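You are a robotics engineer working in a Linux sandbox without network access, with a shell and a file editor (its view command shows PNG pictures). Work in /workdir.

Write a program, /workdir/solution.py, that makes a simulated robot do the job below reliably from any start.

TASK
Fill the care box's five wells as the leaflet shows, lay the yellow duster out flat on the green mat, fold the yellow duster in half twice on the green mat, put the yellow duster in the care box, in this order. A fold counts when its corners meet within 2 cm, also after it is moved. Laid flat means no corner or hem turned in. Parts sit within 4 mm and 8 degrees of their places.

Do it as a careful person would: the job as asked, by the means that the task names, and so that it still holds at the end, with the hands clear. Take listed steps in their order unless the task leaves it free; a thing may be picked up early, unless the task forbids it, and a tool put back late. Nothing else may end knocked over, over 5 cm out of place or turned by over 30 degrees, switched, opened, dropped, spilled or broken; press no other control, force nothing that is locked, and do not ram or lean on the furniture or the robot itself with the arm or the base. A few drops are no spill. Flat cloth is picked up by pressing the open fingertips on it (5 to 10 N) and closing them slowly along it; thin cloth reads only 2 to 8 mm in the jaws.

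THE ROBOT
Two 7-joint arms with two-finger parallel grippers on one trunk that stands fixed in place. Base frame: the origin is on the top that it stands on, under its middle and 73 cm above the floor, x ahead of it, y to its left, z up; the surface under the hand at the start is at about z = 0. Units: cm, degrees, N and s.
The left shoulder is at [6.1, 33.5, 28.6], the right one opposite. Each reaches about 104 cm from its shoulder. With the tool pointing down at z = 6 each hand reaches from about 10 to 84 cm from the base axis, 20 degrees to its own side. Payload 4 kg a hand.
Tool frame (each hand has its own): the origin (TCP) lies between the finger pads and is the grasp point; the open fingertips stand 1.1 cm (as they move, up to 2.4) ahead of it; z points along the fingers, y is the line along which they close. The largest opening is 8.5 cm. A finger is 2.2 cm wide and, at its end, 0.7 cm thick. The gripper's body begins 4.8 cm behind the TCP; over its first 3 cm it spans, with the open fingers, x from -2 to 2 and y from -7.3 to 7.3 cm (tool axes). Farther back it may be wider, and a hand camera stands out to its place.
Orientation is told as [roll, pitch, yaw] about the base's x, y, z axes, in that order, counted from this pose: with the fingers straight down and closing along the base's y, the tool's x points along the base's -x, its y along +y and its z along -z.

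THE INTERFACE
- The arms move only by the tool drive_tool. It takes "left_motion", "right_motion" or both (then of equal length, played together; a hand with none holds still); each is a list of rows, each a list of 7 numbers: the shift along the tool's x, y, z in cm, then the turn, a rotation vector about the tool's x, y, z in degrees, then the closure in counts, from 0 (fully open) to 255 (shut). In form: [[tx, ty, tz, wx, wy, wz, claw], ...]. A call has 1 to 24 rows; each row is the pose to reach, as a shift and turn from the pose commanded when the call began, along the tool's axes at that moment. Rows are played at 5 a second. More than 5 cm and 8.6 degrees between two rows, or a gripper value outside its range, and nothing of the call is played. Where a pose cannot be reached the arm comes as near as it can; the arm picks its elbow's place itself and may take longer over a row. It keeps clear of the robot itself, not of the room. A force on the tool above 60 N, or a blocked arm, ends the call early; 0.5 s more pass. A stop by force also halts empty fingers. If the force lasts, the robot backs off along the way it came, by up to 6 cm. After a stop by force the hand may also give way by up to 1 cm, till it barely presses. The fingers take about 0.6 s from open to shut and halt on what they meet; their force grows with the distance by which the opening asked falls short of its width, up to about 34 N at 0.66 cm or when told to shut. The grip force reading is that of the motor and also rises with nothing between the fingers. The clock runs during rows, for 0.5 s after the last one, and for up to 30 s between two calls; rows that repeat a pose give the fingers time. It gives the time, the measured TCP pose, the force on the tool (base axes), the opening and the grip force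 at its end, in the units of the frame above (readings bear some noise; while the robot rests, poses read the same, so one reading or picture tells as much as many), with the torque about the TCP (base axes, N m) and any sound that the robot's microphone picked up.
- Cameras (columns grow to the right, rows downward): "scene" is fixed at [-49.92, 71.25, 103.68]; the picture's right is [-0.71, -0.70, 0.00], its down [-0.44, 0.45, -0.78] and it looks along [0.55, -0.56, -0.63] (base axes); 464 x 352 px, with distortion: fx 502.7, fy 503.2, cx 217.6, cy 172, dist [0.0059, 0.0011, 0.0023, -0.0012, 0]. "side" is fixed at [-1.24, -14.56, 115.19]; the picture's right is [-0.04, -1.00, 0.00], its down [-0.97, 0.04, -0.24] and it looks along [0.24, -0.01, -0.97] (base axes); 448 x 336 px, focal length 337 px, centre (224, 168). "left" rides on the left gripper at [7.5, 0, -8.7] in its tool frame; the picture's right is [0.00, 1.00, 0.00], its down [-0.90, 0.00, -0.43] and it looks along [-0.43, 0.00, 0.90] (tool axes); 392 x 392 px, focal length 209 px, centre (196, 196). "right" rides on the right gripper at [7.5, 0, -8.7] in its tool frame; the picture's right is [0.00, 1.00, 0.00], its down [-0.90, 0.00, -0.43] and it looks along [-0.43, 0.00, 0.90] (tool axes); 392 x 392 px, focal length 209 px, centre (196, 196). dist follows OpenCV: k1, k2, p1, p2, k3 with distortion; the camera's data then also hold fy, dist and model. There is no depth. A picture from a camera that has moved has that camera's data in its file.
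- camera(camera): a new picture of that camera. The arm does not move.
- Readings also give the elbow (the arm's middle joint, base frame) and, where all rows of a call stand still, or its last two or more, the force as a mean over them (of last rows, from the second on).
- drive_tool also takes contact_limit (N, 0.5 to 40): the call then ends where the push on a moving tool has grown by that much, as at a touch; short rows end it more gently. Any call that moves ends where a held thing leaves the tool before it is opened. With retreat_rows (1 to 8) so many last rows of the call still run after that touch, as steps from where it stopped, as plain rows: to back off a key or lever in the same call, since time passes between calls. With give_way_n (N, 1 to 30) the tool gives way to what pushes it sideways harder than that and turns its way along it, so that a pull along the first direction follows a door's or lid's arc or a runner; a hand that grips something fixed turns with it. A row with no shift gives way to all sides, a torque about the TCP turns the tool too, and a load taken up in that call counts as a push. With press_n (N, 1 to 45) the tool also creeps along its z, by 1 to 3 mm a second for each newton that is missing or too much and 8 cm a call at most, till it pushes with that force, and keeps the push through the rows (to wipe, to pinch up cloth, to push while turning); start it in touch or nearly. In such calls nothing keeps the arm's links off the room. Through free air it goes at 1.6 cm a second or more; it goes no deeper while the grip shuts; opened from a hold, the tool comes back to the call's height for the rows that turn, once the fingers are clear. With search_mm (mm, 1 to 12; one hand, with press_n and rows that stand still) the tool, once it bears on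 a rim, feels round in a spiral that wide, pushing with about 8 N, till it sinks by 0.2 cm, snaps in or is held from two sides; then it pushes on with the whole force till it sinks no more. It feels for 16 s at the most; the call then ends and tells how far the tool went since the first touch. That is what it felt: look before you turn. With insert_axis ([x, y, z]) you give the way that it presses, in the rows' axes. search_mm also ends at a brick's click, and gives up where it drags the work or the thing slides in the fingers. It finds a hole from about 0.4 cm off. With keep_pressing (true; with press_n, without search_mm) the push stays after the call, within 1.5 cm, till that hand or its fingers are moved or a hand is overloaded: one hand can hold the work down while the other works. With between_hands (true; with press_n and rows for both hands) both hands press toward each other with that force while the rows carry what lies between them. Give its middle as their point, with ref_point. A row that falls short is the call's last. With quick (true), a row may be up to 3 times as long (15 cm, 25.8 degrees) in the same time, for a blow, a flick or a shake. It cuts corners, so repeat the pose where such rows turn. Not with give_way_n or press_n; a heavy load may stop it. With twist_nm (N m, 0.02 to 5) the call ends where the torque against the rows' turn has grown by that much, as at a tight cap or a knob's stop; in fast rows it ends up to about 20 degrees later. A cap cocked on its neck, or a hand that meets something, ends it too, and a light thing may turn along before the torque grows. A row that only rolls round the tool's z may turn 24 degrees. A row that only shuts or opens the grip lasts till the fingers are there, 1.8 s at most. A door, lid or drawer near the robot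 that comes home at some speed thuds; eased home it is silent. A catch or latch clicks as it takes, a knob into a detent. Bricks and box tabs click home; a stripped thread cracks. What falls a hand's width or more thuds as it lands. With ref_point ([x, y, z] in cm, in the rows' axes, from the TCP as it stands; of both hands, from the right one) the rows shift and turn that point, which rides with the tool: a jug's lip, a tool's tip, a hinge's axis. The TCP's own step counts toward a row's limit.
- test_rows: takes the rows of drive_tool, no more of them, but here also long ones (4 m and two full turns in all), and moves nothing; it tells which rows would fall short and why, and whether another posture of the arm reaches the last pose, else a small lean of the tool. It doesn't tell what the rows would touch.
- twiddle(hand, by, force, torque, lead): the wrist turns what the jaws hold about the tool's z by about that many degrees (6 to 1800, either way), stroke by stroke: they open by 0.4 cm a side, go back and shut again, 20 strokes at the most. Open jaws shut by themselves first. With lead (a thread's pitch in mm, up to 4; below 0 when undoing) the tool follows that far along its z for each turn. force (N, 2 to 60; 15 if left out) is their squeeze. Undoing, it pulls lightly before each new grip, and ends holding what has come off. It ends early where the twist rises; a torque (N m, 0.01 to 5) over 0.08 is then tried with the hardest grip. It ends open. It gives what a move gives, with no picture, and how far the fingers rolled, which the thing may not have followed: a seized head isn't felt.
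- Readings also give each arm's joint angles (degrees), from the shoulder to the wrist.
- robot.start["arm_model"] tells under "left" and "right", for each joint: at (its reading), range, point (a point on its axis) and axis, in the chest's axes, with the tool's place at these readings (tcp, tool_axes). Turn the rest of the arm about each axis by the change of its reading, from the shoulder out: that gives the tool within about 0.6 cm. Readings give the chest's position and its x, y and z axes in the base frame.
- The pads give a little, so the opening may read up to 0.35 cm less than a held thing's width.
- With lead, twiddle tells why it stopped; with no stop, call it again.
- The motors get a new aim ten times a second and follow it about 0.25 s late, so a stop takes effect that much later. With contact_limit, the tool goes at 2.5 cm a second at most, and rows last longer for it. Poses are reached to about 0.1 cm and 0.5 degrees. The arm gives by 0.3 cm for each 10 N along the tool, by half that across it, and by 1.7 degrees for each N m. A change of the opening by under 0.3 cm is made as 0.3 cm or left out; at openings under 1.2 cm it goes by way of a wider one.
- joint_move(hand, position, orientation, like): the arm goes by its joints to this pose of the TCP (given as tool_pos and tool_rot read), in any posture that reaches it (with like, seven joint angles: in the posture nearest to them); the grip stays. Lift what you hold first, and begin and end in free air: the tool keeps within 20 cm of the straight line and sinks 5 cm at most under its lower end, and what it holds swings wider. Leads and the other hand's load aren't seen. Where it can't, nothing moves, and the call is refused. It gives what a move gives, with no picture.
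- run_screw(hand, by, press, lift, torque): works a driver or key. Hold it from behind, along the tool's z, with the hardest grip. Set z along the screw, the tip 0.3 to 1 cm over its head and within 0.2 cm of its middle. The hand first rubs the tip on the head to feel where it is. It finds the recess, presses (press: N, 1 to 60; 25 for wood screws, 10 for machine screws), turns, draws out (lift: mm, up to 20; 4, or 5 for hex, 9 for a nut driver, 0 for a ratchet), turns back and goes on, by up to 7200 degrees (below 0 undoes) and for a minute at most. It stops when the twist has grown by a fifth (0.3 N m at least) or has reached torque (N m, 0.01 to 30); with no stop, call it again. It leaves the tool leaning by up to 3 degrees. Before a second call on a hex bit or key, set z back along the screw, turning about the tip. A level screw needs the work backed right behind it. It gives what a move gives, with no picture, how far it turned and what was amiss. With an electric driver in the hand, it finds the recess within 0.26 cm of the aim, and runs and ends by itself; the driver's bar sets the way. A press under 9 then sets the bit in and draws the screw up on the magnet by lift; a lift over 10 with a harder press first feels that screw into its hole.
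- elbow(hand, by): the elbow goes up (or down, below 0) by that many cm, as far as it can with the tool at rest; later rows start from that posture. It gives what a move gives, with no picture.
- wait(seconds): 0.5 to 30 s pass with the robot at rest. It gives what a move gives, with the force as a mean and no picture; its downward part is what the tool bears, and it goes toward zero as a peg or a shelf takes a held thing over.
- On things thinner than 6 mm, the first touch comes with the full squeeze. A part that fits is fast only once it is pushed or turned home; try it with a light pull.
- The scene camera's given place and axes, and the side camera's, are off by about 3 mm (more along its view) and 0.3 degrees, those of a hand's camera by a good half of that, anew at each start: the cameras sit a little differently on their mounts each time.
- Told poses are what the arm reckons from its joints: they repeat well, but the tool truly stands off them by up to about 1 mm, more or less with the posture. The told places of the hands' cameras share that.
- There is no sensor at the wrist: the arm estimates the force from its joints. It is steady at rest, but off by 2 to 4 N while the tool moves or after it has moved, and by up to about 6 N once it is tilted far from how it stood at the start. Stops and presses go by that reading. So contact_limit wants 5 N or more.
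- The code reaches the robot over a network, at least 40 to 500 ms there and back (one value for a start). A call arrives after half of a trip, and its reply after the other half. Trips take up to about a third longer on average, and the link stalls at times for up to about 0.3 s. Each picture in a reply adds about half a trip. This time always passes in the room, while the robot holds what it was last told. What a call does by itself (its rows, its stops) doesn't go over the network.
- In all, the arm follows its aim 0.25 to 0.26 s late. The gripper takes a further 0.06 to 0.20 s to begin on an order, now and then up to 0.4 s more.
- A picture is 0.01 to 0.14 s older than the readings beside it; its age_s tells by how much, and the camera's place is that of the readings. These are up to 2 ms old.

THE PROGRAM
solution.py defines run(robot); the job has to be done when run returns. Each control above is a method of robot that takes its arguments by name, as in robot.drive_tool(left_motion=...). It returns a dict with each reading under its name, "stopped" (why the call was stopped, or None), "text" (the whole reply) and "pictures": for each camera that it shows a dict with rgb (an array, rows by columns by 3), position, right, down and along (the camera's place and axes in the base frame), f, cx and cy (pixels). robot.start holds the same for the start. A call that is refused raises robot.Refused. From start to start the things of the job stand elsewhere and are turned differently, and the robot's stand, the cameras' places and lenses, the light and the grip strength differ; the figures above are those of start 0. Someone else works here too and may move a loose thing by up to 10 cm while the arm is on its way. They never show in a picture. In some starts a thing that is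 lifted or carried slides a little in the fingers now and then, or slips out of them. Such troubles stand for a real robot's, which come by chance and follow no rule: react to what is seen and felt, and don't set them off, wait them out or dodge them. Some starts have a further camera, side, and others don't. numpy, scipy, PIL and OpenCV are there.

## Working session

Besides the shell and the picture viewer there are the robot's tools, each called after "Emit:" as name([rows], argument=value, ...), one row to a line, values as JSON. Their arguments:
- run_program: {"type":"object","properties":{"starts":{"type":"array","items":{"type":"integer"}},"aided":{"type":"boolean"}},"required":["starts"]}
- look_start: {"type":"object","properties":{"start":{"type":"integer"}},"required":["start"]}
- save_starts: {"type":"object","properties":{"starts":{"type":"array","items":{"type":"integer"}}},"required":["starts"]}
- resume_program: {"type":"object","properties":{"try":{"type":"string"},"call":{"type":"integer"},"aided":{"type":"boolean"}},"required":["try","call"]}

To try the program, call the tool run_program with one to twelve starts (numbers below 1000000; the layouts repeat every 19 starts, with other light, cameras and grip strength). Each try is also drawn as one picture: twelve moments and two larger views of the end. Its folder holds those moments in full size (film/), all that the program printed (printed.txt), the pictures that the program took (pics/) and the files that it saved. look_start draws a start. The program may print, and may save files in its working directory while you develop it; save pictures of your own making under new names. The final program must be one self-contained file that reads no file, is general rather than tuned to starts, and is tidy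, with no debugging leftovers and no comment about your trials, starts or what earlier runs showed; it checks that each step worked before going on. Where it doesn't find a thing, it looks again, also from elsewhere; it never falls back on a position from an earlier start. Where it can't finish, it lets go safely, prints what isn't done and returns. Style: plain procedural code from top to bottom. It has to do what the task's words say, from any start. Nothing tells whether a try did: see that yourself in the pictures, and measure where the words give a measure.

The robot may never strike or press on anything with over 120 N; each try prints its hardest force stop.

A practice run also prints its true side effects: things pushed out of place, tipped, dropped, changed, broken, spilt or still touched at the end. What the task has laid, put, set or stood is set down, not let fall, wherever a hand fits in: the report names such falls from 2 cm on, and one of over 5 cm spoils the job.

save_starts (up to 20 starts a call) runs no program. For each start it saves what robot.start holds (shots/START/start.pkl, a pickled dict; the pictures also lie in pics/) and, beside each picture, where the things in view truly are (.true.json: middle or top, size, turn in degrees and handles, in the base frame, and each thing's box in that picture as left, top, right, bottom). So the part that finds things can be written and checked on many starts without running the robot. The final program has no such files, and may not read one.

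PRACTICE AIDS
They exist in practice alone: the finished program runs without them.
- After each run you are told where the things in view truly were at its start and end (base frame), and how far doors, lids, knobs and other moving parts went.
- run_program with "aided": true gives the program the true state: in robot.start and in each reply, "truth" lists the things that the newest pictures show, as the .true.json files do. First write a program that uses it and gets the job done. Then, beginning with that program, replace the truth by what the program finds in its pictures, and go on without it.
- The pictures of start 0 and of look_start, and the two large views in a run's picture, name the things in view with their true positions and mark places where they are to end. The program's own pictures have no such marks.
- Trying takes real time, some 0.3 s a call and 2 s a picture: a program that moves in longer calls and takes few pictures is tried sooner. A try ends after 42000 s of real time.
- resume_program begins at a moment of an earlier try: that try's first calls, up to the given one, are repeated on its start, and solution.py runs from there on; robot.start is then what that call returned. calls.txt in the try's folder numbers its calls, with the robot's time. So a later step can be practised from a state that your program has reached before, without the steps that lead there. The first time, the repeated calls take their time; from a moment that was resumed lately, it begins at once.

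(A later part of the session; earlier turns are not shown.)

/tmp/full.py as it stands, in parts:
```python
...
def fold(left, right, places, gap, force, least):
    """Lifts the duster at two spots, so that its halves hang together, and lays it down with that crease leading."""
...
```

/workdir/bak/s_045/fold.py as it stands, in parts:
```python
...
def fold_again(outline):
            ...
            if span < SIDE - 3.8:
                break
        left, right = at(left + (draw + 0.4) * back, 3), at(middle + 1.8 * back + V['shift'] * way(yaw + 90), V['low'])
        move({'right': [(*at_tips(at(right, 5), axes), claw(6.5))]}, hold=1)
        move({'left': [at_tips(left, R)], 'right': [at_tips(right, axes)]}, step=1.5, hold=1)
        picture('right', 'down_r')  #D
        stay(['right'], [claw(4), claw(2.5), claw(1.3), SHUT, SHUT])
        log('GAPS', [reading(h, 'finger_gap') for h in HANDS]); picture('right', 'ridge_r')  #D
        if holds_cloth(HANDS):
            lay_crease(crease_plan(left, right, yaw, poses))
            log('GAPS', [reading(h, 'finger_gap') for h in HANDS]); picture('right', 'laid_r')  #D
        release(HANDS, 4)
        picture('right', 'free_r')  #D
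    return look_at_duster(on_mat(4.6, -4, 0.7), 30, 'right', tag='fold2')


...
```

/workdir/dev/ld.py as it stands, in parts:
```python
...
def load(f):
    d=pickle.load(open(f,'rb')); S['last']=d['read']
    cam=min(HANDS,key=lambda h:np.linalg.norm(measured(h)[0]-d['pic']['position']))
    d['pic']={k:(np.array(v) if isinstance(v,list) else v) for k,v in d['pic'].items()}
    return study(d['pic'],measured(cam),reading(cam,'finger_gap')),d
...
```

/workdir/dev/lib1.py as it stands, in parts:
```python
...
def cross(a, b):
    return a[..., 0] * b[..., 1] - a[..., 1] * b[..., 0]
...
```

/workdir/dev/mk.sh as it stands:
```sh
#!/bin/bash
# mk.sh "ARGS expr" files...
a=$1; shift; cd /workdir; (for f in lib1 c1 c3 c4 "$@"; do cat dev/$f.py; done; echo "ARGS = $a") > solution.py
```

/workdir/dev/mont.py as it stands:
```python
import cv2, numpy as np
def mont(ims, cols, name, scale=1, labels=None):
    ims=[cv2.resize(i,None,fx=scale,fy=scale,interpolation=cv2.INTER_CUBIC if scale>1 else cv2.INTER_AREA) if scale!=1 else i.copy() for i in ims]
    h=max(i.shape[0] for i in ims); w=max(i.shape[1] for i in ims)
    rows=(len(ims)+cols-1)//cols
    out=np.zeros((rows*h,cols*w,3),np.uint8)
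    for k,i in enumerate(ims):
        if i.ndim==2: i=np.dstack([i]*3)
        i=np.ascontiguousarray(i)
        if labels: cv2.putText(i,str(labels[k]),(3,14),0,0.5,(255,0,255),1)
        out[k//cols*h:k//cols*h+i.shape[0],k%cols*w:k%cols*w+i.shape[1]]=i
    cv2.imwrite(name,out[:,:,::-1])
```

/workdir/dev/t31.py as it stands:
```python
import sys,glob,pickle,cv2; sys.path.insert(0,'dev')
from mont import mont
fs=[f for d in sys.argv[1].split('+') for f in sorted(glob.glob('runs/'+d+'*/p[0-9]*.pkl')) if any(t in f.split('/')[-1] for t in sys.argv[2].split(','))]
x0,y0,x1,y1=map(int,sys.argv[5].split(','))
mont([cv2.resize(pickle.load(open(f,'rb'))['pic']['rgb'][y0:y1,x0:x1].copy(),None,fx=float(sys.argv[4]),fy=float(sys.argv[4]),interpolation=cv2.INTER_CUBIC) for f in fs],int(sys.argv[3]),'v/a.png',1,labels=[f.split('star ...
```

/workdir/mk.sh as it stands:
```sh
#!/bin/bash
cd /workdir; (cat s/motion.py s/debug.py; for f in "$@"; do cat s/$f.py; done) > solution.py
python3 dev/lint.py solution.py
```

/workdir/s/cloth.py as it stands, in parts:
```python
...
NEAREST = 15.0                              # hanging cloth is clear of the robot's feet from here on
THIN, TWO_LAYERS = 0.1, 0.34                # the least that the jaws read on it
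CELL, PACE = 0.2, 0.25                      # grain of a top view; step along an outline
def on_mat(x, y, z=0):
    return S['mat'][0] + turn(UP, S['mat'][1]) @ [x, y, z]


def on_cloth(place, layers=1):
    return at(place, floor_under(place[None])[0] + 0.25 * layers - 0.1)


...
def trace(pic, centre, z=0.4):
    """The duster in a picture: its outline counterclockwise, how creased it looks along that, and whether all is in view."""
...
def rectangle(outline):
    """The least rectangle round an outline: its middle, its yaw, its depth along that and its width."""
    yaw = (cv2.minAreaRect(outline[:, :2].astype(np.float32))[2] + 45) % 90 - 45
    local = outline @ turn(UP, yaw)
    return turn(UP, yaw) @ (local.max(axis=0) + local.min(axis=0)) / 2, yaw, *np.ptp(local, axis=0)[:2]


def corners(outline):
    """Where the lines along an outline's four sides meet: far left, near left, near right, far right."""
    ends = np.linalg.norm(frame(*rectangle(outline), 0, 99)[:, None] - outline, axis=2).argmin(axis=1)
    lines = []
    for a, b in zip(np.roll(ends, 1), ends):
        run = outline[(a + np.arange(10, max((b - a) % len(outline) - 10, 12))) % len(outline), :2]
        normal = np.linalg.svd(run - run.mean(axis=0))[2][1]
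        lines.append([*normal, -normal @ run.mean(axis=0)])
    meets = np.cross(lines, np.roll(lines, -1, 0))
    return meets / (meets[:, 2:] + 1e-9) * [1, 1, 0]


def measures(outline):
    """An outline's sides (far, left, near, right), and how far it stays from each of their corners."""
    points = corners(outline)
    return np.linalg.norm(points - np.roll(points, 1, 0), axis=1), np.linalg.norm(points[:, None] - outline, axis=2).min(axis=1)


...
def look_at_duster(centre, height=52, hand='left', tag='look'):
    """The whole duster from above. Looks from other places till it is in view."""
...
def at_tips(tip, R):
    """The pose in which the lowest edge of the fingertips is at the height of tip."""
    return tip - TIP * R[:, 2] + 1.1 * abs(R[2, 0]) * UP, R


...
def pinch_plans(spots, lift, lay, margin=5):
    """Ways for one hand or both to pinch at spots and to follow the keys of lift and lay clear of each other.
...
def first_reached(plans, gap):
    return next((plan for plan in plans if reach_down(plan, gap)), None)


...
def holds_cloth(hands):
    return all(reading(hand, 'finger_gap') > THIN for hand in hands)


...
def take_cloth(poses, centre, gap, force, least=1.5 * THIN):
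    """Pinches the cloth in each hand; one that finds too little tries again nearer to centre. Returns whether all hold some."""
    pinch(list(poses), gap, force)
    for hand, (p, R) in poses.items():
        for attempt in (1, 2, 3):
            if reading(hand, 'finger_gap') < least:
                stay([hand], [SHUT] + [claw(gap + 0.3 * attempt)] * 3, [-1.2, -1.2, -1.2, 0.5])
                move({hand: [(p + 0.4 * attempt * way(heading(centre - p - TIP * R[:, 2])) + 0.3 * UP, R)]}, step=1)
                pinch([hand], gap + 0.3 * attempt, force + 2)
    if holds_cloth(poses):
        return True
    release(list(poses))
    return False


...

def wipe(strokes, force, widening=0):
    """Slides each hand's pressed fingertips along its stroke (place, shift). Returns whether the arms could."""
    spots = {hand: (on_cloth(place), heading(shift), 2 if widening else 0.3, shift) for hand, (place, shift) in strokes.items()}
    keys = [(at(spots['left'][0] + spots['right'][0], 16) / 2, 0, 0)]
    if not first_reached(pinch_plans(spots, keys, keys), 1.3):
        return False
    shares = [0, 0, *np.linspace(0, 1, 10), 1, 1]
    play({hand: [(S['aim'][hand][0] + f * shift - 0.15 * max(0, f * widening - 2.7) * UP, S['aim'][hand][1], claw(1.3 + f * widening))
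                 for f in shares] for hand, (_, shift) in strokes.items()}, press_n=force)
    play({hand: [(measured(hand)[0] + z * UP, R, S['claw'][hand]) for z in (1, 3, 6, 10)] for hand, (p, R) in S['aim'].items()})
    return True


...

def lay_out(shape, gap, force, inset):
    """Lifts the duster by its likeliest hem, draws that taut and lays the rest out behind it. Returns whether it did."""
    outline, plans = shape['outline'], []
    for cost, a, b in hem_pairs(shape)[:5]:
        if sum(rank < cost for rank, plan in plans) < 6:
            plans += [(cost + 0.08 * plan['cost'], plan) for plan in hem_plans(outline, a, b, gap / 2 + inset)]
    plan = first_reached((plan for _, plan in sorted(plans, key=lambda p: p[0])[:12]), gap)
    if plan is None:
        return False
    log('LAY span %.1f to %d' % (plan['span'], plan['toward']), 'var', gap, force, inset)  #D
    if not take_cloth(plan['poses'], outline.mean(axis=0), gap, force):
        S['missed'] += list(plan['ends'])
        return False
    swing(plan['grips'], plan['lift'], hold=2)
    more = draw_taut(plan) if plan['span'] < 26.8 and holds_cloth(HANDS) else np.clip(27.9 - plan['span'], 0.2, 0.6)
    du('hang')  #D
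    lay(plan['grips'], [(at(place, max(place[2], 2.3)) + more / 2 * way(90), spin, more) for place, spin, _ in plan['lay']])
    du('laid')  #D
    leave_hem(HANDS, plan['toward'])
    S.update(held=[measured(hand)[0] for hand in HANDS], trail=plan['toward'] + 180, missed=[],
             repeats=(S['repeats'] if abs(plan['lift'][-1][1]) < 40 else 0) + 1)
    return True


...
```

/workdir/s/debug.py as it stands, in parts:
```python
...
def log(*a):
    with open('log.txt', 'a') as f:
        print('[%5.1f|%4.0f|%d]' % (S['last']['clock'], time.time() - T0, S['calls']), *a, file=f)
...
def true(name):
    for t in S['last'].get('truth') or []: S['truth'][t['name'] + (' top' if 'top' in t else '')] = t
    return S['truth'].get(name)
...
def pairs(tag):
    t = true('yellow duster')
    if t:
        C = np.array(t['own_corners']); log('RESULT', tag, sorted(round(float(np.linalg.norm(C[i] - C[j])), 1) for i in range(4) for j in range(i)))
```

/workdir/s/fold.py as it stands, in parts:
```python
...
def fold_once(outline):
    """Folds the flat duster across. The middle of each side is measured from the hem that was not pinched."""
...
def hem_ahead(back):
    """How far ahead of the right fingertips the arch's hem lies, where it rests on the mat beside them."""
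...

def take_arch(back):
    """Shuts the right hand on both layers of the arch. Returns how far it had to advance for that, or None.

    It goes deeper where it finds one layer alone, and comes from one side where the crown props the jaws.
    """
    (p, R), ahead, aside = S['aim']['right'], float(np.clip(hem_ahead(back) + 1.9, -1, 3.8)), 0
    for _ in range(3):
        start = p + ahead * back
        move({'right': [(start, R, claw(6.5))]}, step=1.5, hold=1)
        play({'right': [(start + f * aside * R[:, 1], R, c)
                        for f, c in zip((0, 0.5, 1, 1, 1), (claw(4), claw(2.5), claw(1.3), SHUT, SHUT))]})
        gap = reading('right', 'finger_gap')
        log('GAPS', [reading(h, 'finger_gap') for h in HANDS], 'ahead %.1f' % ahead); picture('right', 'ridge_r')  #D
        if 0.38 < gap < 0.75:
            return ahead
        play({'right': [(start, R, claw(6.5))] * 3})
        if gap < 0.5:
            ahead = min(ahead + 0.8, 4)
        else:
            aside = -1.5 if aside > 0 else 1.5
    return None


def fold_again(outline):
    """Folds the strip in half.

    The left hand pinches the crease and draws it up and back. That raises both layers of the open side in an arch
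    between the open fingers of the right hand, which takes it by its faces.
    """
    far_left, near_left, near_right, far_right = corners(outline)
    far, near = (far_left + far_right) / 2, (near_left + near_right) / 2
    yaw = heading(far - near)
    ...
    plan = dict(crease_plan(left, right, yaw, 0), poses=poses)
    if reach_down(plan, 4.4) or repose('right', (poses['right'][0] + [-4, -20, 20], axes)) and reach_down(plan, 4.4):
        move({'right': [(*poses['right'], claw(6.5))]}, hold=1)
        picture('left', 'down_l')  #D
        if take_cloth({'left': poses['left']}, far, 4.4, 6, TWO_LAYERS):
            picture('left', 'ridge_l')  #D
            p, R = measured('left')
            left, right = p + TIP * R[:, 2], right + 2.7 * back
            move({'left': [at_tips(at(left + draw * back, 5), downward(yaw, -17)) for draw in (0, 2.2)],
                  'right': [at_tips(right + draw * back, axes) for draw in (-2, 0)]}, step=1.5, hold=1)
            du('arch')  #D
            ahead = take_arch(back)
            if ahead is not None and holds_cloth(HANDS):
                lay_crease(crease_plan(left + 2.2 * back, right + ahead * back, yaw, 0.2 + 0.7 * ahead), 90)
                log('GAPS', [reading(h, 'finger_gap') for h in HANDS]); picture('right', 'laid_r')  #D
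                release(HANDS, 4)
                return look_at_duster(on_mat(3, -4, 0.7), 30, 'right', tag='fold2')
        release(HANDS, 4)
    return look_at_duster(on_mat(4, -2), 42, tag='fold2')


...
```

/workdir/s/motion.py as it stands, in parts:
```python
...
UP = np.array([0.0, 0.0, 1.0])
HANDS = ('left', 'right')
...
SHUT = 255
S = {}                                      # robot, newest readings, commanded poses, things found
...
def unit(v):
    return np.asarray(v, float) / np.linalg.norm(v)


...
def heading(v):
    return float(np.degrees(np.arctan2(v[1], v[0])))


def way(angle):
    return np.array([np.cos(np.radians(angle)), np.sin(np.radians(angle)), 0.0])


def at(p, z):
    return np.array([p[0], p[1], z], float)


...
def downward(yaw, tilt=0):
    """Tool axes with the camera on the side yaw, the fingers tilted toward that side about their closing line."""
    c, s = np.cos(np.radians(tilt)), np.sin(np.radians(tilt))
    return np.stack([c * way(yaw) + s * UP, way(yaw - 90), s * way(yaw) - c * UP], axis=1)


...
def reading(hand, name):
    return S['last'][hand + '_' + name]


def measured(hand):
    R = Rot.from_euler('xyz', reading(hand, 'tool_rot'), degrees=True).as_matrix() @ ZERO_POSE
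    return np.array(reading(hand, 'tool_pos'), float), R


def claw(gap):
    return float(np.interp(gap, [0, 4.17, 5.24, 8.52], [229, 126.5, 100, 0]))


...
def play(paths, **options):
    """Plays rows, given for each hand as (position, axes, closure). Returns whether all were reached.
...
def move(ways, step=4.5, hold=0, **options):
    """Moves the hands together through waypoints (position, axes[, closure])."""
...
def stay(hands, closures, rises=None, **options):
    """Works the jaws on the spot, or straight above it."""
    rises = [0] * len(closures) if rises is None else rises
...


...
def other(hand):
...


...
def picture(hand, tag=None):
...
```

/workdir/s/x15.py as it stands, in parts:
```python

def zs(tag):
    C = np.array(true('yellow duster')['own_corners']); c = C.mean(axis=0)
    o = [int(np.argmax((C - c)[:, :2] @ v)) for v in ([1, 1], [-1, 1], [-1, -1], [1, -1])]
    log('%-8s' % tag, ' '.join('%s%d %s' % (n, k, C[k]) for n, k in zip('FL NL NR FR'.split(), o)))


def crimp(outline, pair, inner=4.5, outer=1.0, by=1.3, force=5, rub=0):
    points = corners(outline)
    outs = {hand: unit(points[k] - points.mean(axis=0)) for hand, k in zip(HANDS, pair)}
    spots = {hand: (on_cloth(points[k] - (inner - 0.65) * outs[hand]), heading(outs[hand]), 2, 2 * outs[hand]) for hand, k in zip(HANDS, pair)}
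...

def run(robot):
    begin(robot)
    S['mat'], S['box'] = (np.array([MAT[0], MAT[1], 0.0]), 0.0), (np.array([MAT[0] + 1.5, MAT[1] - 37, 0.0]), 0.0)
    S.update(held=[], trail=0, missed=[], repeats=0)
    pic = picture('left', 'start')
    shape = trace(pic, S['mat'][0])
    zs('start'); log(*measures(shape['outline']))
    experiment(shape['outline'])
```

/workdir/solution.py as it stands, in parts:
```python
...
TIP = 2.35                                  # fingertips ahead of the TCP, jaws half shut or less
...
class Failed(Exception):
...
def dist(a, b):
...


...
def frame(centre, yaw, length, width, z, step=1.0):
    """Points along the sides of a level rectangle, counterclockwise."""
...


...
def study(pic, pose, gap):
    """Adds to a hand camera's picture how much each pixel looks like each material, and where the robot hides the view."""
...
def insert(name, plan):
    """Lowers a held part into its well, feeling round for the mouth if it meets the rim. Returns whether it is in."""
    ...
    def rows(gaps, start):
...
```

```bash
cd /workdir; python3 - <<'E'
c=open('s/cloth.py').read()
a=c.index('def wipe('); b=c.index('def lay_out(')
c=c[:a]+'''def wipe(strokes, legs, widening=0):
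    """Slides each hand's fingertips along its stroke (place, shift), the jaws widening on the way. Returns whether the arms could.

    Each leg tells what share of the stroke it goes to, and how hard the fingertips press.
    """
    spots = {hand: (on_cloth(place), heading(shift), 3 if widening else 0.3, shift) for hand, (place, shift) in strokes.items()}
    keys = [(at(spots['left'][0] + spots['right'][0], 16) / 2, 0, 0)]
    if not first_reached(pinch_plans(spots, keys, keys), 1.3):
        return False
    done = 0
    for share, force in legs:
        shares = [done] * 2 * bool(force) + [*np.linspace(done, share, 10 if widening > 3 or not widening else 6), share, share]
        play({hand: [(S['aim'][hand][0] + (f - done) * shift - 0.15 * max(0, f * widening - 2.7) * UP, S['aim'][hand][1],
                      claw(1.3 + f * widening)) for f in shares] for hand, (_, shift) in strokes.items()},
             **({'press_n': force} if force else {}))
        done = share
        zs('leg')  #D
    play({hand: [(measured(hand)[0] + z * UP, R, S['claw'][hand]) for z in (1, 3, 6, 10)] for hand, (p, R) in S['aim'].items()})
    zs('wiped')  #D
    return True


def corner_stroke(outline, index, inset, length):
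    points = corners(outline)
    out = unit(points[index] - points.mean(axis=0))
    return points[index] - inset * out, length * out


def smooth_corners(outline):
    """Strokes the corners flat, two at a time: the inner finger stays, the outer one slides out over the corner."""
    insets = np.maximum(5.5, 2 * measures(outline)[1] + 1.5)
    for pair in ((0, 3), (1, 2)):
        wipe({hand: corner_stroke(outline, k, insets[k], 2.75) for hand, k in zip(HANDS, pair)}, [(1, 4)], 5.5)


def crimp_corners(outline):
    """Bends the tips of the corners down a little, because one that curls up gets turned in by the folding."""
    for pair in ((1, 2), (0, 3)):
        wipe({hand: corner_stroke(outline, k, 3.05, 0.9) for hand, k in zip(HANDS, pair)}, [(1, 0), (-0.05, 5)], 1.8)


def unroll(outline, index):
    """Draws the duster away from a corner that is tucked under, pressing on that so that the mat holds it back."""
    cut, hand = measures(outline)[1][index], HANDS[index // 2]
    place, shift = corner_stroke(outline, index, cut + 1.1, -min(2 * cut + 1.5, 6.5))
    for inset in (3, 6, 9):
        strokes = {hand: (place, shift), other(hand): (corner_stroke(outline, index - 2, inset, 0)[0], shift)}
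        if wipe({either: strokes[either] for either in HANDS}, [(1, 5)]):
            break


def slide_onto_mat(outline):
    """Draws the flat duster toward the middle of the mat by its two leading corners."""
    shift = 0.8 * (S['mat'][0] - corners(outline).mean(axis=0))
    for inset in (2.5, 5, 8):
        if wipe({hand: (corner_stroke(outline, k, inset, 0)[0], shift) for hand, k in zip(HANDS, (0, 3) if shift[0] > 0 else (1, 2))}, [(1, 5)]):
            break


'''+c[b:]
c=c.replace("THIN, TWO_LAYERS = 0.1, 0.34 ","THIN, TWO_LAYERS = 0.1, 0.285")
c=c.replace("        for attempt in (1, 2, 3):\n            if reading(hand, 'finger_gap') < least:","        for attempt in (1, 2):\n            if reading(hand, 'finger_gap') < least:")
open('s/cloth.py','w').write(c)
d=open('s/debug.py').read()
d+='''

def zs(tag):
    t = true('yellow duster')
    if t:
        C = np.array(t['own_corners']); c = C.mean(axis=0)
        o = [int(np.argmax((C - c)[:, :2] @ v)) for v in ([1, 1], [-1, 1], [-1, -1], [1, -1])]
        log('%-8s' % tag, ' '.join('%s%d %s' % (n, k, C[k]) for n, k in zip('FL NL NR FR'.split(), o)), t['top_z'], [reading(h, 'finger_gap') for h in HANDS])
'''
open('s/debug.py','w').write(d)
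x=open('s/x15.py').read()
x='\n\n'+x[x.index('def run(robot)'):]
open('s/x15.py','w').write(x)
E
grep -n "TWO_LAYERS" s/cloth.py s/fold.py; grep -h "GAPS\|gap 4.4" runs/056*/log.txt | cut -c1-100 | head -60
```

```text
s/cloth.py:5:THIN, TWO_LAYERS = 0.1, 0.285               # the least that the jaws read on it
s/fold.py:91:        if take_cloth({'left': poses['left']}, far, 4.4, 6, TWO_LAYERS):
s/fold.py:124:        if reading('right', 'finger_gap') > TWO_LAYERS:
[293.5|2336|123] pinched [0.07] [0.05] gap 4.4 F 6
[345.7|3146|140] GAPS [0.28, 0.33] ahead 2.0
[350.6|3235|144] GAPS [0.28, 0.35] ahead 2.8
[355.9|3331|148] GAPS [0.28, 0.4] ahead 3.6
[363.1|3494|151] GAPS [0.28, 0.4]
[245.8|1943|107] pinched [0.32] [0.32] gap 4.4 F 6
[287.7|2571|124] GAPS [0.32, 0.36] ahead 3.8
[297.0|2751|128] GAPS [0.32, 0.61] ahead 4.0
[303.4|2895|131] GAPS [0.32, 0.57]
[188.4|1449|81] pinched [0.67] [0.35] gap 4.4 F 6
[207.5|1704|86] GAPS [0.35, 0.61] ahead 0.6
[214.1|1831|89] GAPS [0.35, 0.61]
[257.6|1959|107] pinched [0.22] [0.22] gap 4.4 F 6
[289.0|2481|116] GAPS [0.37, 0.41] ahead 1.9
[295.9|2624|119] GAPS [0.37, 0.41]
[281.0|2313|111] pinched [0.47] [0.47] gap 4.4 F 6
[288.0|2432|116] GAPS [0.47, 0.47] ahead 0.1
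[294.8|2568|119] GAPS [0.47, 0.44]
[219.8|1756|98] pinched [0.49] [0.43] gap 4.4 F 6
[234.2|2009|103] GAPS [0.43, 1.15] ahead 0.2
[240.0|2101|107] GAPS [0.43, 1.08] ahead 0.2
[245.6|2225|111] GAPS [0.43, 1.08] ahead 0.2
[207.8|1744|96] pinched [0.53] [0.47] gap 4.4 F 6
[213.1|1844|101] GAPS [0.47, 0.47] ahead 0.1
[219.3|1958|104] GAPS [0.47, 0.47]
```

```bash
cd /workdir; python3 - <<'E'
f=open('s/fold.py').read()
a=f.index('def take_arch('); b=f.index('def fold_again(')
f=f[:a]+'''def take_arch(back):
    """Shuts the right hand on both layers of the arch. Returns how far it had to advance for that.

    Where it finds one layer alone, or the crown props the jaws, it raises the arch and takes it anew.
    """
    (p, R), ahead = S['aim']['right'], 0
    for attempt in range(3):
        if attempt:
            stay(['right'], [claw(6.5)] * 3)
            stay(['left'], [SHUT] * 3, [0.7, 1.5, 1.5])
        ahead = float(np.clip(ahead + hem_ahead(back) + 1.9 + 0.4 * attempt, -1, 3.8 + 0.5 * attempt))
        move({'right': [(p + ahead * back, R)]}, step=1.5, hold=1)
        stay(['right'], [claw(4), claw(2.5), claw(1.3), SHUT, SHUT])
        log('GAPS', [reading(h, 'finger_gap') for h in HANDS], 'ahead %.1f' % ahead); picture('right', 'ridge_r')  #D
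        if TWO_LAYERS < reading('right', 'finger_gap') < 0.75:
            break
    return ahead


'''+f[b:]
f=f.replace("at_tips(at(left + draw * back, 5), downward(yaw, -17))","at_tips(at(left + draw * back, 6), downward(yaw, -17))")
f=f.replace("            if ahead is not None and holds_cloth(HANDS):","            if holds_cloth(HANDS):")
f=f.replace("        if reading('right', 'finger_gap') > TWO_LAYERS:\n            swing","        if reading('right', 'finger_gap') > 0.34:\n            swing")
open('s/fold.py','w').write(f)
E
grep -h -A1 "gap 3.1 F 8" runs/05[0-6]*/log.txt | grep pinched | cut -c1-80 | head -30
cat > s/xe.py <<'E'


MAT = (39.5, 23.5)
def experiment(o):
    crimp_corners(o)
    shape = look_at_duster(on_mat(0, 0), tag='crimp')
    shape = fold_once(shape['outline']); pairs('fold1')
    shape = fold_again(shape['outline']); pairs('fold2')
E
./mk.sh vision places models parts cloth fold x15 xe
```

```text
[329.1|3098|149] pinched [1.05] [0.36] gap 3.1 F 8
[249.3|2019|115] pinched [0.77] [0.45] gap 3.1 F 8
[335.4|2847|145] pinched [0.81] [0.41] gap 3.1 F 8
[322.4|2741|137] pinched [0.81] [0.39] gap 3.1 F 8
[251.7|2114|130] pinched [0.75] [0.6] gap 3.1 F 8
```

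Emit:
resume_program(try="056_start116", call=75, aided=true)

```text
start 116: the program ran to its end; ended at 285 s after 62 calls; force stops 0; side effects: none; picture: runs/061_start116/film.png
truly, at the start (base frame, cm): oak oil bottle middle [4.2, -15.2, 5.3], turned 3.0 degrees; beeswax jar middle [20.5, -6.7, 2.4], turned -96.0 degrees; green touch-up pot middle [11.3, 6.7, 2.8], turned -121.0 degrees; blue touch-up pot middle [10.2, -4.6, 2.8], turned 34.0 degrees; cork block middle [19.7, -15.2, 3.5], turned -5.0 degrees; yellow duster middle [36.1, 59.7, 1.5], its own corners [[44.3, 60.2, 0.1], [35.4, 55.1, 0.1], [23.4, 60.8, 0.1], [39.6, 67.0, -4.5]], 32% lying open; green mat top [39.5, 23.5, 0.2], turned -90.0 degrees; care box top [44.1, -13.5, 0.8], turned -90.0 degrees; care box middle [41.0, -13.5, 1.8], turned -90.0 degrees; care leaflet middle [65.4, -19.0, 13.3], turned -90.0 degrees
truly, at the end (base frame, cm): oak oil bottle middle [4.2, -15.2, 5.3], turned 3.0 degrees; beeswax jar middle [20.5, -6.7, 2.4], turned -96.0 degrees; green touch-up pot middle [11.3, 6.7, 2.8], turned -121.0 degrees; blue touch-up pot middle [10.2, -4.6, 2.8], turned 34.0 degrees; cork block middle [19.7, -15.2, 3.5], turned -5.0 degrees; yellow duster middle [42.9, 19.5, 0.7], its own corners [[35.0, 25.8, 1.1], [35.6, 26.5, 0.3], [34.4, 25.5, 0.4], [35.5, 25.1, 0.3]], 27% lying open; green mat top [39.5, 23.5, 0.2], turned -90.0 degrees; care box top [44.1, -13.5, 0.8], turned -90.0 degrees; care box middle [41.0, -13.5, 1.8], turned -90.0 degrees
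```

```bash
cd /workdir; cat runs/061*/log.txt
```

```text
[160.9|   2|1] start    FL1 [53.9 39.8  1.5] NL0 [22.8 41.   0.3] NR3 [23.   9.6  1.3] FR2 [54.4  9.1  0.3] 1.5 [8.53, 8.53]
[160.9|   2|1] [31.18 31.27 31.3  30.76] [0.42 0.2  0.13 0.37]
[160.9|   2|1] GRIPS [25.13 38.52  0.65] [25.54 11.56  0.35] cost 20 spin 0 (45, -16) (135, 0)
[169.6|  41|5] leg      FL1 [53.9 39.8  1.5] NL0 [22.8 40.9  0.3] NR3 [22.9  9.4  0.7] FR2 [54.4  9.1  0.3] 1.5 [3.45, 3.4]
[172.2|  69|6] leg      FL1 [53.9 39.8  1.5] NL0 [23.6 40.1  0.3] NR3 [24.  10.5  0.2] FR2 [54.4  9.1  0.3] 1.5 [1.75, 1.8]
[173.7|  80|7] wiped    FL1 [53.9 39.8  1.5] NL0 [23.2 40.6  0.3] NR3 [23.   9.7  0.9] FR2 [54.4  9.1  0.3] 1.5 [1.75, 1.8]
[173.7|  80|7] GRIPS [52.08 38.07  0.35] [52.03 11.21  0.35] cost 2 spin 0 (-45, 0) (44, 0)
[181.3| 119|11] leg      FL1 [54.2 40.5  0.6] NL0 [23.2 40.6  0.3] NR3 [23.   9.7  0.9] FR2 [54.4  9.1  0.3] 0.9 [3.45, 3.4]
[183.9| 147|12] leg      FL1 [53.1 39.3  0.2] NL0 [23.3 40.7  0.3] NR3 [23.1  9.7  0.9] FR2 [53.3 10.4  0.3] 1.3 [1.75, 1.73]
[185.4| 158|13] wiped    FL1 [53.8 40.   0.8] NL0 [23.3 40.7  0.3] NR3 [23.1  9.7  0.9] FR2 [53.8  9.8  0.3] 1.1 [1.75, 1.73]
[191.3| 175|18] crimp duster [[23.3, 40.7, 0.3], [53.8, 40.0, 0.8], [53.8, 9.8, 0.3], [23.1, 9.7, 0.9]] 1.1 1.0
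[191.3| 175|18] area 972 sides, cuts [31.4 31.2 31.2 31.2] [0.8 0.5 0.4 1.2]
[191.3| 175|18] GRIPS [38.52 38.59  0.35] [38.3  11.29  0.35] cost 5 spin 0 (90, 0) (90, 0)
[206.8| 317|23] pinched [0.25, 0.4] [0.25, 0.25] gap 4.6 F 10
[206.8| 317|23] ridge duster [[25.2, 41.1, 0.3], [52.0, 40.0, 0.8], [51.5, 9.4, 0.3], [24.6, 9.8, 0.9]] 4.0 0.88
[209.4| 347|24] hang duster [[23.0, 36.3, 2.8], [23.6, 35.4, 2.6], [23.6, 5.0, 2.7], [23.2, 5.0, 2.5]] 18.1 0.1
[212.2| 380|25] laid duster [[36.8, 36.4, 0.6], [37.1, 35.8, 0.3], [37.1, 4.9, 0.3], [36.4, 5.0, 1.0]] 2.6 0.5
[222.4| 423|31] fold1 duster [[36.8, 36.4, 0.5], [37.2, 35.8, 0.3], [37.1, 4.9, 0.3], [36.4, 5.0, 1.0]] 1.7 0.53
[222.4| 423|31] area 500 sides, cuts [31.7 15.7 32.  15.7] [0.1 0.6 0.5 0. ]
[222.4| 423|31] RESULT fold1 [0.7, 1.0, 30.8, 30.9, 31.4, 31.5]
[222.4| 423|31] GRIPS [50.79 20.98  0.67] [38.13 20.94  1.58] cost 0 spin 1 (-1, -9) (179, -20)
[238.3| 541|39] pinched [0.93] [0.33] gap 4.4 F 6
[239.9| 567|41] arch duster [[40.8, 31.9, 0.9], [40.6, 32.0, 0.3], [40.6, 8.9, 0.3], [40.0, 9.1, 1.1]] 8.2 0.36
[257.3| 851|44] GAPS [0.33, 0.47] ahead 1.0
[257.3| 854|45] ridge duster [[40.3, 30.8, 0.7], [40.3, 30.7, 0.3], [40.1, 10.4, 0.3], [39.6, 10.7, 1.0]] 8.3 0.34
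[260.2| 908|46] hang duster [[34.9, 46.4, 6.0], [35.4, 45.4, 4.6], [34.9, 43.1, 4.6], [35.1, 42.1, 5.1]] 18.4 0.1
[263.9| 973|47] laid duster [[35.1, 25.6, 1.1], [35.5, 26.5, 0.3], [34.4, 25.4, 0.4], [35.5, 25.0, 0.3]] 5.8 0.23
[263.9| 973|47] GAPS [0.33, 0.47]
[271.5|1014|52] TEST right hand would fall short: row 9, 10 (row 9: joint 7 at its end (1 is at the shoulder); short by 1.0 cm and 23.0 degrees; another posture of the arm reaches the last pose)
[271.5|1015|53] TEST right hand would fall short: row 9, 10 (row 9: joint 7 at its end (1 is at the shoulder); short by 4.4 cm and 23.0 degrees; another posture of the arm reaches the last pose)
[271.5|1016|54] TEST right hand would fall short: row 9, 10 (row 9: joint 7 at its end (1 is at the shoulder); short by 4.7 cm and 24.0 degrees; another posture of the arm reaches the last pose)
[271.5|1017|55] TEST right hand would fall short: row 8, 9, 10 (row 8: the arm would meet the robot's body; short by 7.1 cm and 21.0 degrees; another posture of the arm reaches the last pose)
[271.5|1018|56] TEST right hand would fall short: row 8, 9, 10 (row 8: joint 7 at its end (1 is at the shoulder); short by 0.7 cm and 3.0 degrees; another posture of the arm reaches the last pose)
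[285.3|1049|62] fold2 duster [[35.0, 25.8, 1.1], [35.6, 26.5, 0.3], [34.4, 25.5, 0.4], [35.5, 25.1, 0.3]] 2.3 0.27
[285.3|1049|62] area 261 sides, cuts [15.8 17.  17.2 15.2] [0.6 1.4 0.7 0. ]
[285.3|1049|62] RESULT fold2 [1.0, 1.2, 1.2, 1.2, 1.4, 1.6]
```

```bash
cd /workdir; sed -n 112,122p runs/061*/calls.txt | cut -c1-200; tail -25 runs/061*/calls.txt | cut -c1-160; cat s/vision.py
```

```text
112 232.0 s camera
113 236.5 s drive_tool
114 238.3 s drive_tool
115 238.3 s camera
116 239.9 s drive_tool
117 240.0 s camera
118 241.0 s drive_tool
119 257.3 s drive_tool
120 257.4 s camera
121 260.2 s drive_tool
122 263.9 s drive_tool
113 236.5 s drive_tool
114 238.3 s drive_tool
115 238.3 s camera
116 239.9 s drive_tool
117 240.0 s camera
118 241.0 s drive_tool
119 257.3 s drive_tool
120 257.4 s camera
121 260.2 s drive_tool
122 263.9 s drive_tool
123 264.0 s camera
124 268.1 s drive_tool
125 268.2 s test_rows
126 271.5 s drive_tool
127 271.5 s test_rows
128 271.6 s test_rows
129 271.6 s test_rows
130 271.7 s test_rows
131 271.7 s test_rows
132 273.6 s drive_tool
133 274.9 s drive_tool
134 283.1 s joint_move
135 284.2 s wait
136 285.3 s drive_tool
137 285.3 s camera
# ---------------------------------------------------------------- seeing

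MAST = (((-3.8, -3.8, 4), (3.8, 3.8, 8)), ((-11, -2.7, 8), (6.5, 2.7, 11)),
        *(((-0.3 * z - 4, -2.2, 10 + z), (-0.3 * z + 2.5, 2.2, 15 + z)) for z in range(0, 30, 5)))


def project(pic, points):
    d = np.asarray(points, float) - pic['position']
    depth = np.maximum(d @ pic['along'], 0.5)
    return np.stack([pic['cx'] + pic['f'] * (d @ pic['right']) / depth,
                     pic['cy'] + pic['f'] * (d @ pic['down']) / depth], axis=-1)


def sample(image, uv):
    """Values of an image at a table of picture positions; 0 outside."""
    uv = (uv - 0.5).astype(np.float32)
    return cv2.remap(image, uv[..., 0], uv[..., 1], cv2.INTER_LINEAR)


def blur(image, sigma):
    return cv2.GaussianBlur(image, (0, 0), sigma)


def between(x, low, high, soft):
    return np.clip(np.minimum(x - low, high - x) / soft + 0.5, 0, 1)


def cover(pic, points):
    """The part of a picture that a convex thing with these points covers."""
    mask, ahead = np.zeros(pic['rgb'].shape[:2], np.uint8), points[(points - pic['position']) @ pic['along'] > 0]
    if len(ahead):
        cv2.fillConvexPoly(mask, cv2.convexHull(project(pic, ahead).astype(np.int32)), 1)
    return mask > 0


def corners_of(low, high):
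    return np.array([[x, y, z] for x in (low[0], high[0]) for y in (low[1], high[1]) for z in (low[2], high[2])])


def study(pic, pose, gap):
    """Adds to a hand camera's picture how much each pixel looks like each material, and where the robot hides the view."""
    rgb = pic['rgb'].astype(np.float32)
    pic['tone'] = tone = np.log(blur(rgb, 0.7) + 8)
    red, blue, light = tone[..., 0] - tone[..., 1], tone[..., 2] - tone[..., 1], tone[..., 1]
    shade = np.clip(70 * np.log(rgb[..., 1] + 8) - 140, 0, 255).astype(np.uint8)
    speckle = blur(cv2.medianBlur(cv2.absdiff(shade, cv2.medianBlur(shade, 7)), 5).astype(np.float32), 1)
    tan = between(blur(red + blue, 1), -0.3, 0.075, 0.06) * between(blur(red - blue, 1), 0.12, 0.8, 0.1)
    gold = between(red, -0.08, 0.47, 0.08) * between(blue, -3, -0.38, 0.12)
    glare = between(red, -0.05, 0.07, 0.04) * between(light, 5.15, 9, 0.2) * np.interp(blue, [-0.25, -0.1, 0.04, 0.08], [1, 0.55, 0.55, 0])
    pic['maps'] = dict(
        sage=between(red, -0.3, -0.06, 0.06) * between(blue, -0.2, 0.09, 0.06),
        blue=between(blue, 0.095, 0.6, 0.08) * between(red, -0.4, 0.04, 0.06),
        gold=np.maximum(gold, glare).astype(np.float32),
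        amber=between(red, 0.33, 1.5, 0.1) * between(blue, -3, -0.24, 0.12),
        white=between(red + blue, -0.16, 0.05, 0.06) * between(red - blue, -0.08, 0.28, 0.08) * between(light, 4.5, 9, 0.4),
        black=between(red, -0.1, 0.1, 0.06) * between(blue, -0.08, 0.16, 0.06) * between(light, 0, 4.9, 0.5),
        cork=tan * between(speckle, 2.6, 99, 1.6) * between(blur(light, 1.5), 4.1, 9, 0.3),
        wood=tan * between(light, 4.7, 9, 0.3),
        green=between(red, -1, -0.25, 0.1) * between(blue, -0.4, 0.05, 0.06))
    tip = np.interp(gap, [4, 8.5], [TIP, 1.1])
    hidden = np.zeros(light.shape, bool)
    for s in (1, -1):
        for low, high in (((-1.2, s * gap / 2, tip - 3.8), (1.2, s * (gap / 2 + 0.9), tip + 0.1)),
                          ((-2, s * (gap / 2 + 0.2), -6), (1.7, s * 7.5, tip - 3.6)), ((-3, 0, -7), (2.2, s * 7.5, -4.8))):
            hidden |= cover(pic, corners_of(low, high) @ pose[1].T + pose[0])
    for low, high in MAST:
        hidden |= cover(pic, corners_of(low, high))
    pic['open'] = (~hidden).astype(np.float32)
    return pic


def climb(score, start, steps, rounds=5):
    """Pattern search for the best of score, which rates a whole table of guesses at once."""
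    best, steps = np.array(start, float), np.array(steps, float)
    free = np.flatnonzero(steps)
    moves = np.zeros((3 ** len(free), len(best)))
    moves[:, free] = np.array(list(np.ndindex(*[3] * len(free)))) - 1
    moves = moves[np.argsort(np.abs(moves).sum(axis=1), kind='stable')]
    moves = moves[np.abs(moves).sum(axis=1) <= 2]
    for _ in range(rounds):
        for _ in range(8):
            values = score(best + moves * steps)
            k = int(np.argmax(values))
            best = best + moves[k] * steps
            if k == 0:
                break
        steps = steps / 2
    return best, float(values[k])
```

```bash
cd /workdir; python3 - <<'E'
c=open('s/cloth.py').read()
a=c.index('def corners('); b=c.index('def measures(')
c=c[:a]+'''def meeting(*runs):
    """Where the lines along two stretches of an outline cross."""
    normals = [np.linalg.svd((run - run.mean(axis=0))[:, :2])[2][1] for run in runs]
    x, y, w = np.cross(*([*normal, -normal @ run[:, :2].mean(axis=0)] for normal, run in zip(normals, runs)))
    return np.array([x, y, 0]) / (w + 1e-9)


def corners(outline):
    """Where the lines along an outline's four sides meet: far left, near left, near right, far right."""
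    ends = np.linalg.norm(frame(*rectangle(outline), 0, 99)[:, None] - outline, axis=2).argmin(axis=1)
    runs = [outline[(a + np.arange(10, max((b - a) % len(outline) - 10, 12))) % len(outline)] for a, b in zip(np.roll(ends, 1), ends)]
    return np.array([meeting(runs[k], runs[k - 3]) for k in range(4)])


'''+c[b:]
a=c.index('def wipe('); b=c.index('def unroll(')
c=c[:a]+'''def rub(shifts, legs, widening=0):
    """Slides the fingertips along a shift for each hand, the jaws widening on the way, and lifts them.

    Each leg tells to what share of the shift it goes, how hard the fingertips press, and in how many rows.
    """
    done = 0
    for share, force, count in legs:
        shares = [done] * 2 * bool(force) + [*np.linspace(done, share, count), share, share]
        play({hand: [(S['aim'][hand][0] + (f - done) * shift - 0.15 * max(0, f * widening - 2.7) * UP, S['aim'][hand][1],
                      claw(1.3 + f * widening)) for f in shares] for hand, shift in shifts.items()},
             **({'press_n': force} if force else {}))
        done = share
        zs('leg')  #D
    play({hand: [(measured(hand)[0] + z * UP, S['aim'][hand][1], S['claw'][hand]) for z in (1, 4, 8, 12, 12)] for hand in shifts})
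    zs('wiped')  #D


def wipe(strokes, legs, widening=0):
    """Sets both hands down and rubs along their strokes (place, shift). Returns whether the arms could."""
    spots = {hand: (on_cloth(strokes[hand][0]), heading(strokes[hand][1]), 3 if widening else 0.3, strokes[hand][1]) for hand in HANDS}
    keys = [(at(spots['left'][0] + spots['right'][0], 16) / 2, 0, 0)]
    if not first_reached(pinch_plans(spots, keys, keys), 1.3):
        return False
    rub({hand: shift for hand, (_, shift) in strokes.items()}, legs, widening)
    return True


def corner_stroke(outline, index, inset, length):
    points = corners(outline)
    out = unit(points[index] - points.mean(axis=0))
    return points[index] - inset * out, length * out


def curled_corner(hand, out):
    """Where the hems meet below a hand, if the tip of that corner stands back from there as a curled one does."""
    p, R = measured(hand)
    below = at(p + TIP * R[:, 2], 0)
    shape = trace(picture(hand, 'tip'), below)
    if shape is None:
        return None
    outline = shape['outline']
    point = outline[np.argmax(outline @ out - 3 * np.maximum(np.linalg.norm(outline - below, axis=1), 7))]
    for _ in range(3):
        beside = outline[np.abs(np.linalg.norm(outline - point, axis=1) - 4.3) < 2.1]
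        hems = [beside[sense * np.cross(out, beside - point)[:, 2] > 0] for sense in (1, -1)]
        if min(map(len, hems)) < 10:
            return None
        point = meeting(*hems)
    cut = np.linalg.norm(outline - point, axis=1).min()
    log('TIP', hand, point, 'cut %.2f' % cut)  #D
    return point if 0.45 < cut < 1.7 and dist(point, below) < 7 else None


def crimp_corners(outs):
    """Bends down the tips that curl up below the hands, because the folding would turn them in."""
    for _ in range(2):
        points = {hand: curled_corner(hand, out) for hand, out in outs.items()}
        outs = {hand: out for hand, out in outs.items() if points[hand] is not None}
        if not outs or not move({hand: [(*at_tips(on_cloth(points[hand] - 3.05 * out) + z * UP, S['aim'][hand][1]), claw(1.3))
                                        for z in (4, 0.3)] for hand, out in outs.items()}, step=2, hold=1):
            break
        rub({hand: 0.9 * out for hand, out in outs.items()}, [(1, 0, 5), (-0.05, 5, 6)], 1.8)
    else: [curled_corner(hand, out) for hand, out in outs.items()]  #D


def smooth_corners(outline):
    """Strokes the corners flat, two at a time: the inner finger stays, the outer one slides out over the corner."""
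    insets = np.maximum(5.5, 2 * measures(outline)[1] + 1.5)
    for pair in ((0, 3), (1, 2)):
        strokes = {hand: corner_stroke(outline, k, insets[k], 2.75) for hand, k in zip(HANDS, pair)}
        if wipe(strokes, [(1, 4, 10)], 5.5):
            crimp_corners({hand: unit(shift) for hand, (_, shift) in strokes.items()})


'''+c[b:]
c=c.replace("if wipe({either: strokes[either] for either in HANDS}, [(1, 5)]):","if wipe(strokes, [(1, 5, 10)]):").replace("(1, 2))}, [(1, 5)]):","(1, 2))}, [(1, 5, 10)]):")
open('s/cloth.py','w').write(c)
E
cat > s/xe.py <<'E'


MAT = (39.5, 23.5)
def experiment(o):
    smooth_corners(o)
    shape = look_at_duster(on_mat(0, 0), tag='crimp')
E
./mk.sh vision places models parts cloth fold x15 xe
cat > dev/t58.py <<'E'
import sys,pickle,glob,numpy as np
sys.path.insert(0,'.')
import solution as s
s.log=lambda *a: print(*a)
for f in sorted(glob.glob('runs/05[789]*/p0[67]_off*.pkl')):
    d=pickle.load(open(f,'rb')); h='left' if '_l.' in f else 'right'
    s.S['last']=d['read']
    s.picture=lambda hand,tag=None: s.study(d['pic'],s.measured(hand),s.reading(hand,'finger_gap'))
    print(f, s.curled_corner(h, s.way(45 if h=='left' else -135)))
E
python3 dev/t58.py
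```

```text
runs/057_start116/p06_off_l.pkl None
TIP right [22.94 -8.21  0.  ] cut 17.67
runs/057_start116/p07_off_r.pkl None
TIP left [53.53 55.31  0.  ] cut 14.79
runs/058_start116/p06_off_l.pkl None
TIP right [22.96  1.58  0.  ] cut 8.19
runs/058_start116/p07_off_r.pkl None
runs/059_start116/p06_off_l.pkl None
runs/059_start116/p07_off_r.pkl None
```

Emit:
resume_program(try="056_start116", call=75, aided=true)

```text
start 116: the program ran to its end; ended at 221 s after 40 calls; force stops 0; side effects: none; picture: runs/062_start116/film.png
truly, at the start (base frame, cm): oak oil bottle middle [4.2, -15.2, 5.3], turned 3.0 degrees; beeswax jar middle [20.5, -6.7, 2.4], turned -96.0 degrees; green touch-up pot middle [11.3, 6.7, 2.8], turned -121.0 degrees; blue touch-up pot middle [10.2, -4.6, 2.8], turned 34.0 degrees; cork block middle [19.7, -15.2, 3.5], turned -5.0 degrees; yellow duster middle [36.1, 59.7, 1.5], its own corners [[44.3, 60.2, 0.1], [35.4, 55.1, 0.1], [23.4, 60.8, 0.1], [39.6, 67.0, -4.5]], 32% lying open; green mat top [39.5, 23.5, 0.2], turned -90.0 degrees; care box top [44.1, -13.5, 0.8], turned -90.0 degrees; care box middle [41.0, -13.5, 1.8], turned -90.0 degrees; care leaflet middle [65.4, -19.0, 13.3], turned -90.0 degrees
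truly, at the end (base frame, cm): oak oil bottle middle [4.2, -15.2, 5.3], turned 3.0 degrees; beeswax jar middle [20.5, -6.7, 2.4], turned -96.0 degrees; green touch-up pot middle [11.3, 6.7, 2.8], turned -121.0 degrees; blue touch-up pot middle [10.2, -4.6, 2.8], turned 34.0 degrees; cork block middle [19.7, -15.2, 3.5], turned -5.0 degrees; yellow duster middle [39.4, 24.8, 0.4], its own corners [[23.9, 41.1, 0.3], [54.3, 39.3, 1.3], [55.0, 8.6, 0.3], [24.1, 10.7, 0.3]], 97% lying open; green mat top [39.5, 23.5, 0.2], turned -90.0 degrees; care box top [44.1, -13.5, 0.8], turned -90.0 degrees; care box middle [41.0, -13.5, 1.8], turned -90.0 degrees; care leaflet middle [65.4, -19.0, 13.3], turned -90.0 degrees
```

```bash
cd /workdir; cat runs/062*/log.txt; python3 dev/t31.py 062 tip 4 1 0,0,392,300
```

```text
[160.9|   2|1] start    FL1 [53.9 39.8  1.5] NL0 [22.8 41.   0.3] NR3 [23.   9.6  1.3] FR2 [54.4  9.1  0.3] 1.5 [8.53, 8.53]
[160.9|   2|1] [31.19 31.28 31.29 30.76] [0.41 0.19 0.06 0.37]
[160.9|   2|1] GRIPS [50.35 36.35  0.35] [50.31 12.96  0.35] cost 2 spin 0 (-45, 0) (44, 0)
[169.3|  46|5] leg      FL1 [56.  38.8  1.4] NL0 [24.9 39.7  0.3] NR3 [25.   8.4  1.2] FR2 [56.6  7.5  0.3] 1.4 [6.8, 6.75]
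[170.9|  53|6] wiped    FL1 [56.  38.8  1.4] NL0 [24.9 39.7  0.3] NR3 [25.   8.4  1.2] FR2 [56.5  7.5  0.3] 1.4 [6.75, 6.75]
[170.9|  54|7] TIP left [56.29 39.27 -0.  ] cut 0.63
[170.9|  55|8] TIP right [56.43  7.64 -0.  ] cut 0.36
[175.0|  72|10] leg      FL1 [56.3 39.3  0.5] NL0 [24.9 39.7  0.3] NR3 [25.   8.4  1.2] FR2 [56.5  7.5  0.3] 1.2 [3.35, 6.75]
[177.6|  91|11] leg      FL1 [55.2 38.1  0.2] NL0 [25.  39.7  0.3] NR3 [25.   8.4  1.2] FR2 [56.5  7.6  0.3] 1.3 [1.73, 6.75]
[179.1| 101|12] wiped    FL1 [56.  38.8  0.7] NL0 [25.  39.7  0.3] NR3 [25.   8.4  1.2] FR2 [56.5  7.6  0.3] 1.2 [1.73, 6.75]
[179.1| 103|13] TIP left [56.26 39.53 -0.  ] cut 0.88
[183.2| 121|15] leg      FL1 [56.  38.8  0.8] NL0 [25.  39.7  0.3] NR3 [25.   8.4  1.2] FR2 [56.5  7.6  0.3] 1.2 [3.4, 6.75]
[185.7| 142|16] leg      FL1 [54.7 37.6  1. ] NL0 [25.  39.7  0.3] NR3 [25.   8.4  1.2] FR2 [56.5  7.6  0.3] 1.3 [1.75, 6.75]
[187.2| 153|17] wiped    FL1 [55.5 38.4  1.3] NL0 [25.  39.7  0.3] NR3 [25.   8.4  1.2] FR2 [56.5  7.6  0.3] 1.3 [1.8, 6.75]
[187.2| 154|18] TIP left [56.43 39.34  0.  ] cut 1.26
[187.2| 154|18] GRIPS [26.86 36.77  0.65] [27.27 13.3   0.35] cost 20 spin 0 (45, -16) (135, 0)
[196.1| 203|22] leg      FL1 [54.3 39.3  1.3] NL0 [23.9 41.2  0.3] NR3 [23.6  9.8  1.2] FR2 [55.   8.6  0.3] 1.3 [6.85, 6.85]
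[197.7| 211|23] wiped    FL1 [54.3 39.3  1.3] NL0 [23.9 41.1  0.3] NR3 [23.6  9.8  1.2] FR2 [55.   8.6  0.3] 1.3 [6.8, 6.85]
[197.7| 213|24] TIP left [24.24 40.94  0.  ] cut 0.10
[197.7| 215|25] TIP right [23.29  9.36 -0.  ] cut 0.69
[201.8| 238|27] leg      FL1 [54.3 39.3  1.3] NL0 [23.9 41.1  0.3] NR3 [23.5  9.6  0.6] FR2 [55.   8.6  0.3] 1.3 [6.8, 3.4]
[204.4| 261|28] leg      FL1 [54.3 39.3  1.3] NL0 [23.9 41.1  0.3] NR3 [24.7 10.8  0.2] FR2 [55.   8.6  0.3] 1.3 [6.8, 1.73]
[205.9| 269|29] wiped    FL1 [54.3 39.3  1.3] NL0 [23.9 41.1  0.3] NR3 [23.8  9.9  0.6] FR2 [55.   8.6  0.3] 1.3 [6.8, 1.68]
[205.9| 271|30] TIP right [23.5   9.35  0.  ] cut 0.79
[209.9| 293|32] leg      FL1 [54.3 39.3  1.3] NL0 [23.9 41.1  0.3] NR3 [23.7  9.8  0.6] FR2 [55.   8.6  0.3] 1.3 [6.8, 3.4]
[212.5| 315|33] leg      FL1 [54.3 39.3  1.3] NL0 [23.9 41.1  0.3] NR3 [24.9 11.2  0.3] FR2 [55.   8.6  0.3] 1.4 [6.8, 1.73]
[214.1| 325|34] wiped    FL1 [54.3 39.3  1.3] NL0 [23.9 41.1  0.3] NR3 [24.1 10.7  0.3] FR2 [55.   8.6  0.3] 1.3 [6.8, 1.68]
[214.1| 326|35] TIP right [24.7   9.29 -0.  ] cut 0.96
[220.6| 346|40] crimp duster [[23.9, 41.1, 0.3], [54.3, 39.3, 1.3], [55.0, 8.6, 0.3], [24.1, 10.7, 0.3]] 1.3 0.97
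[220.6| 346|40] area 971 sides, cuts [31.4 30.7 31.1 31.7] [1.  0.2 1.7 0.4]
```

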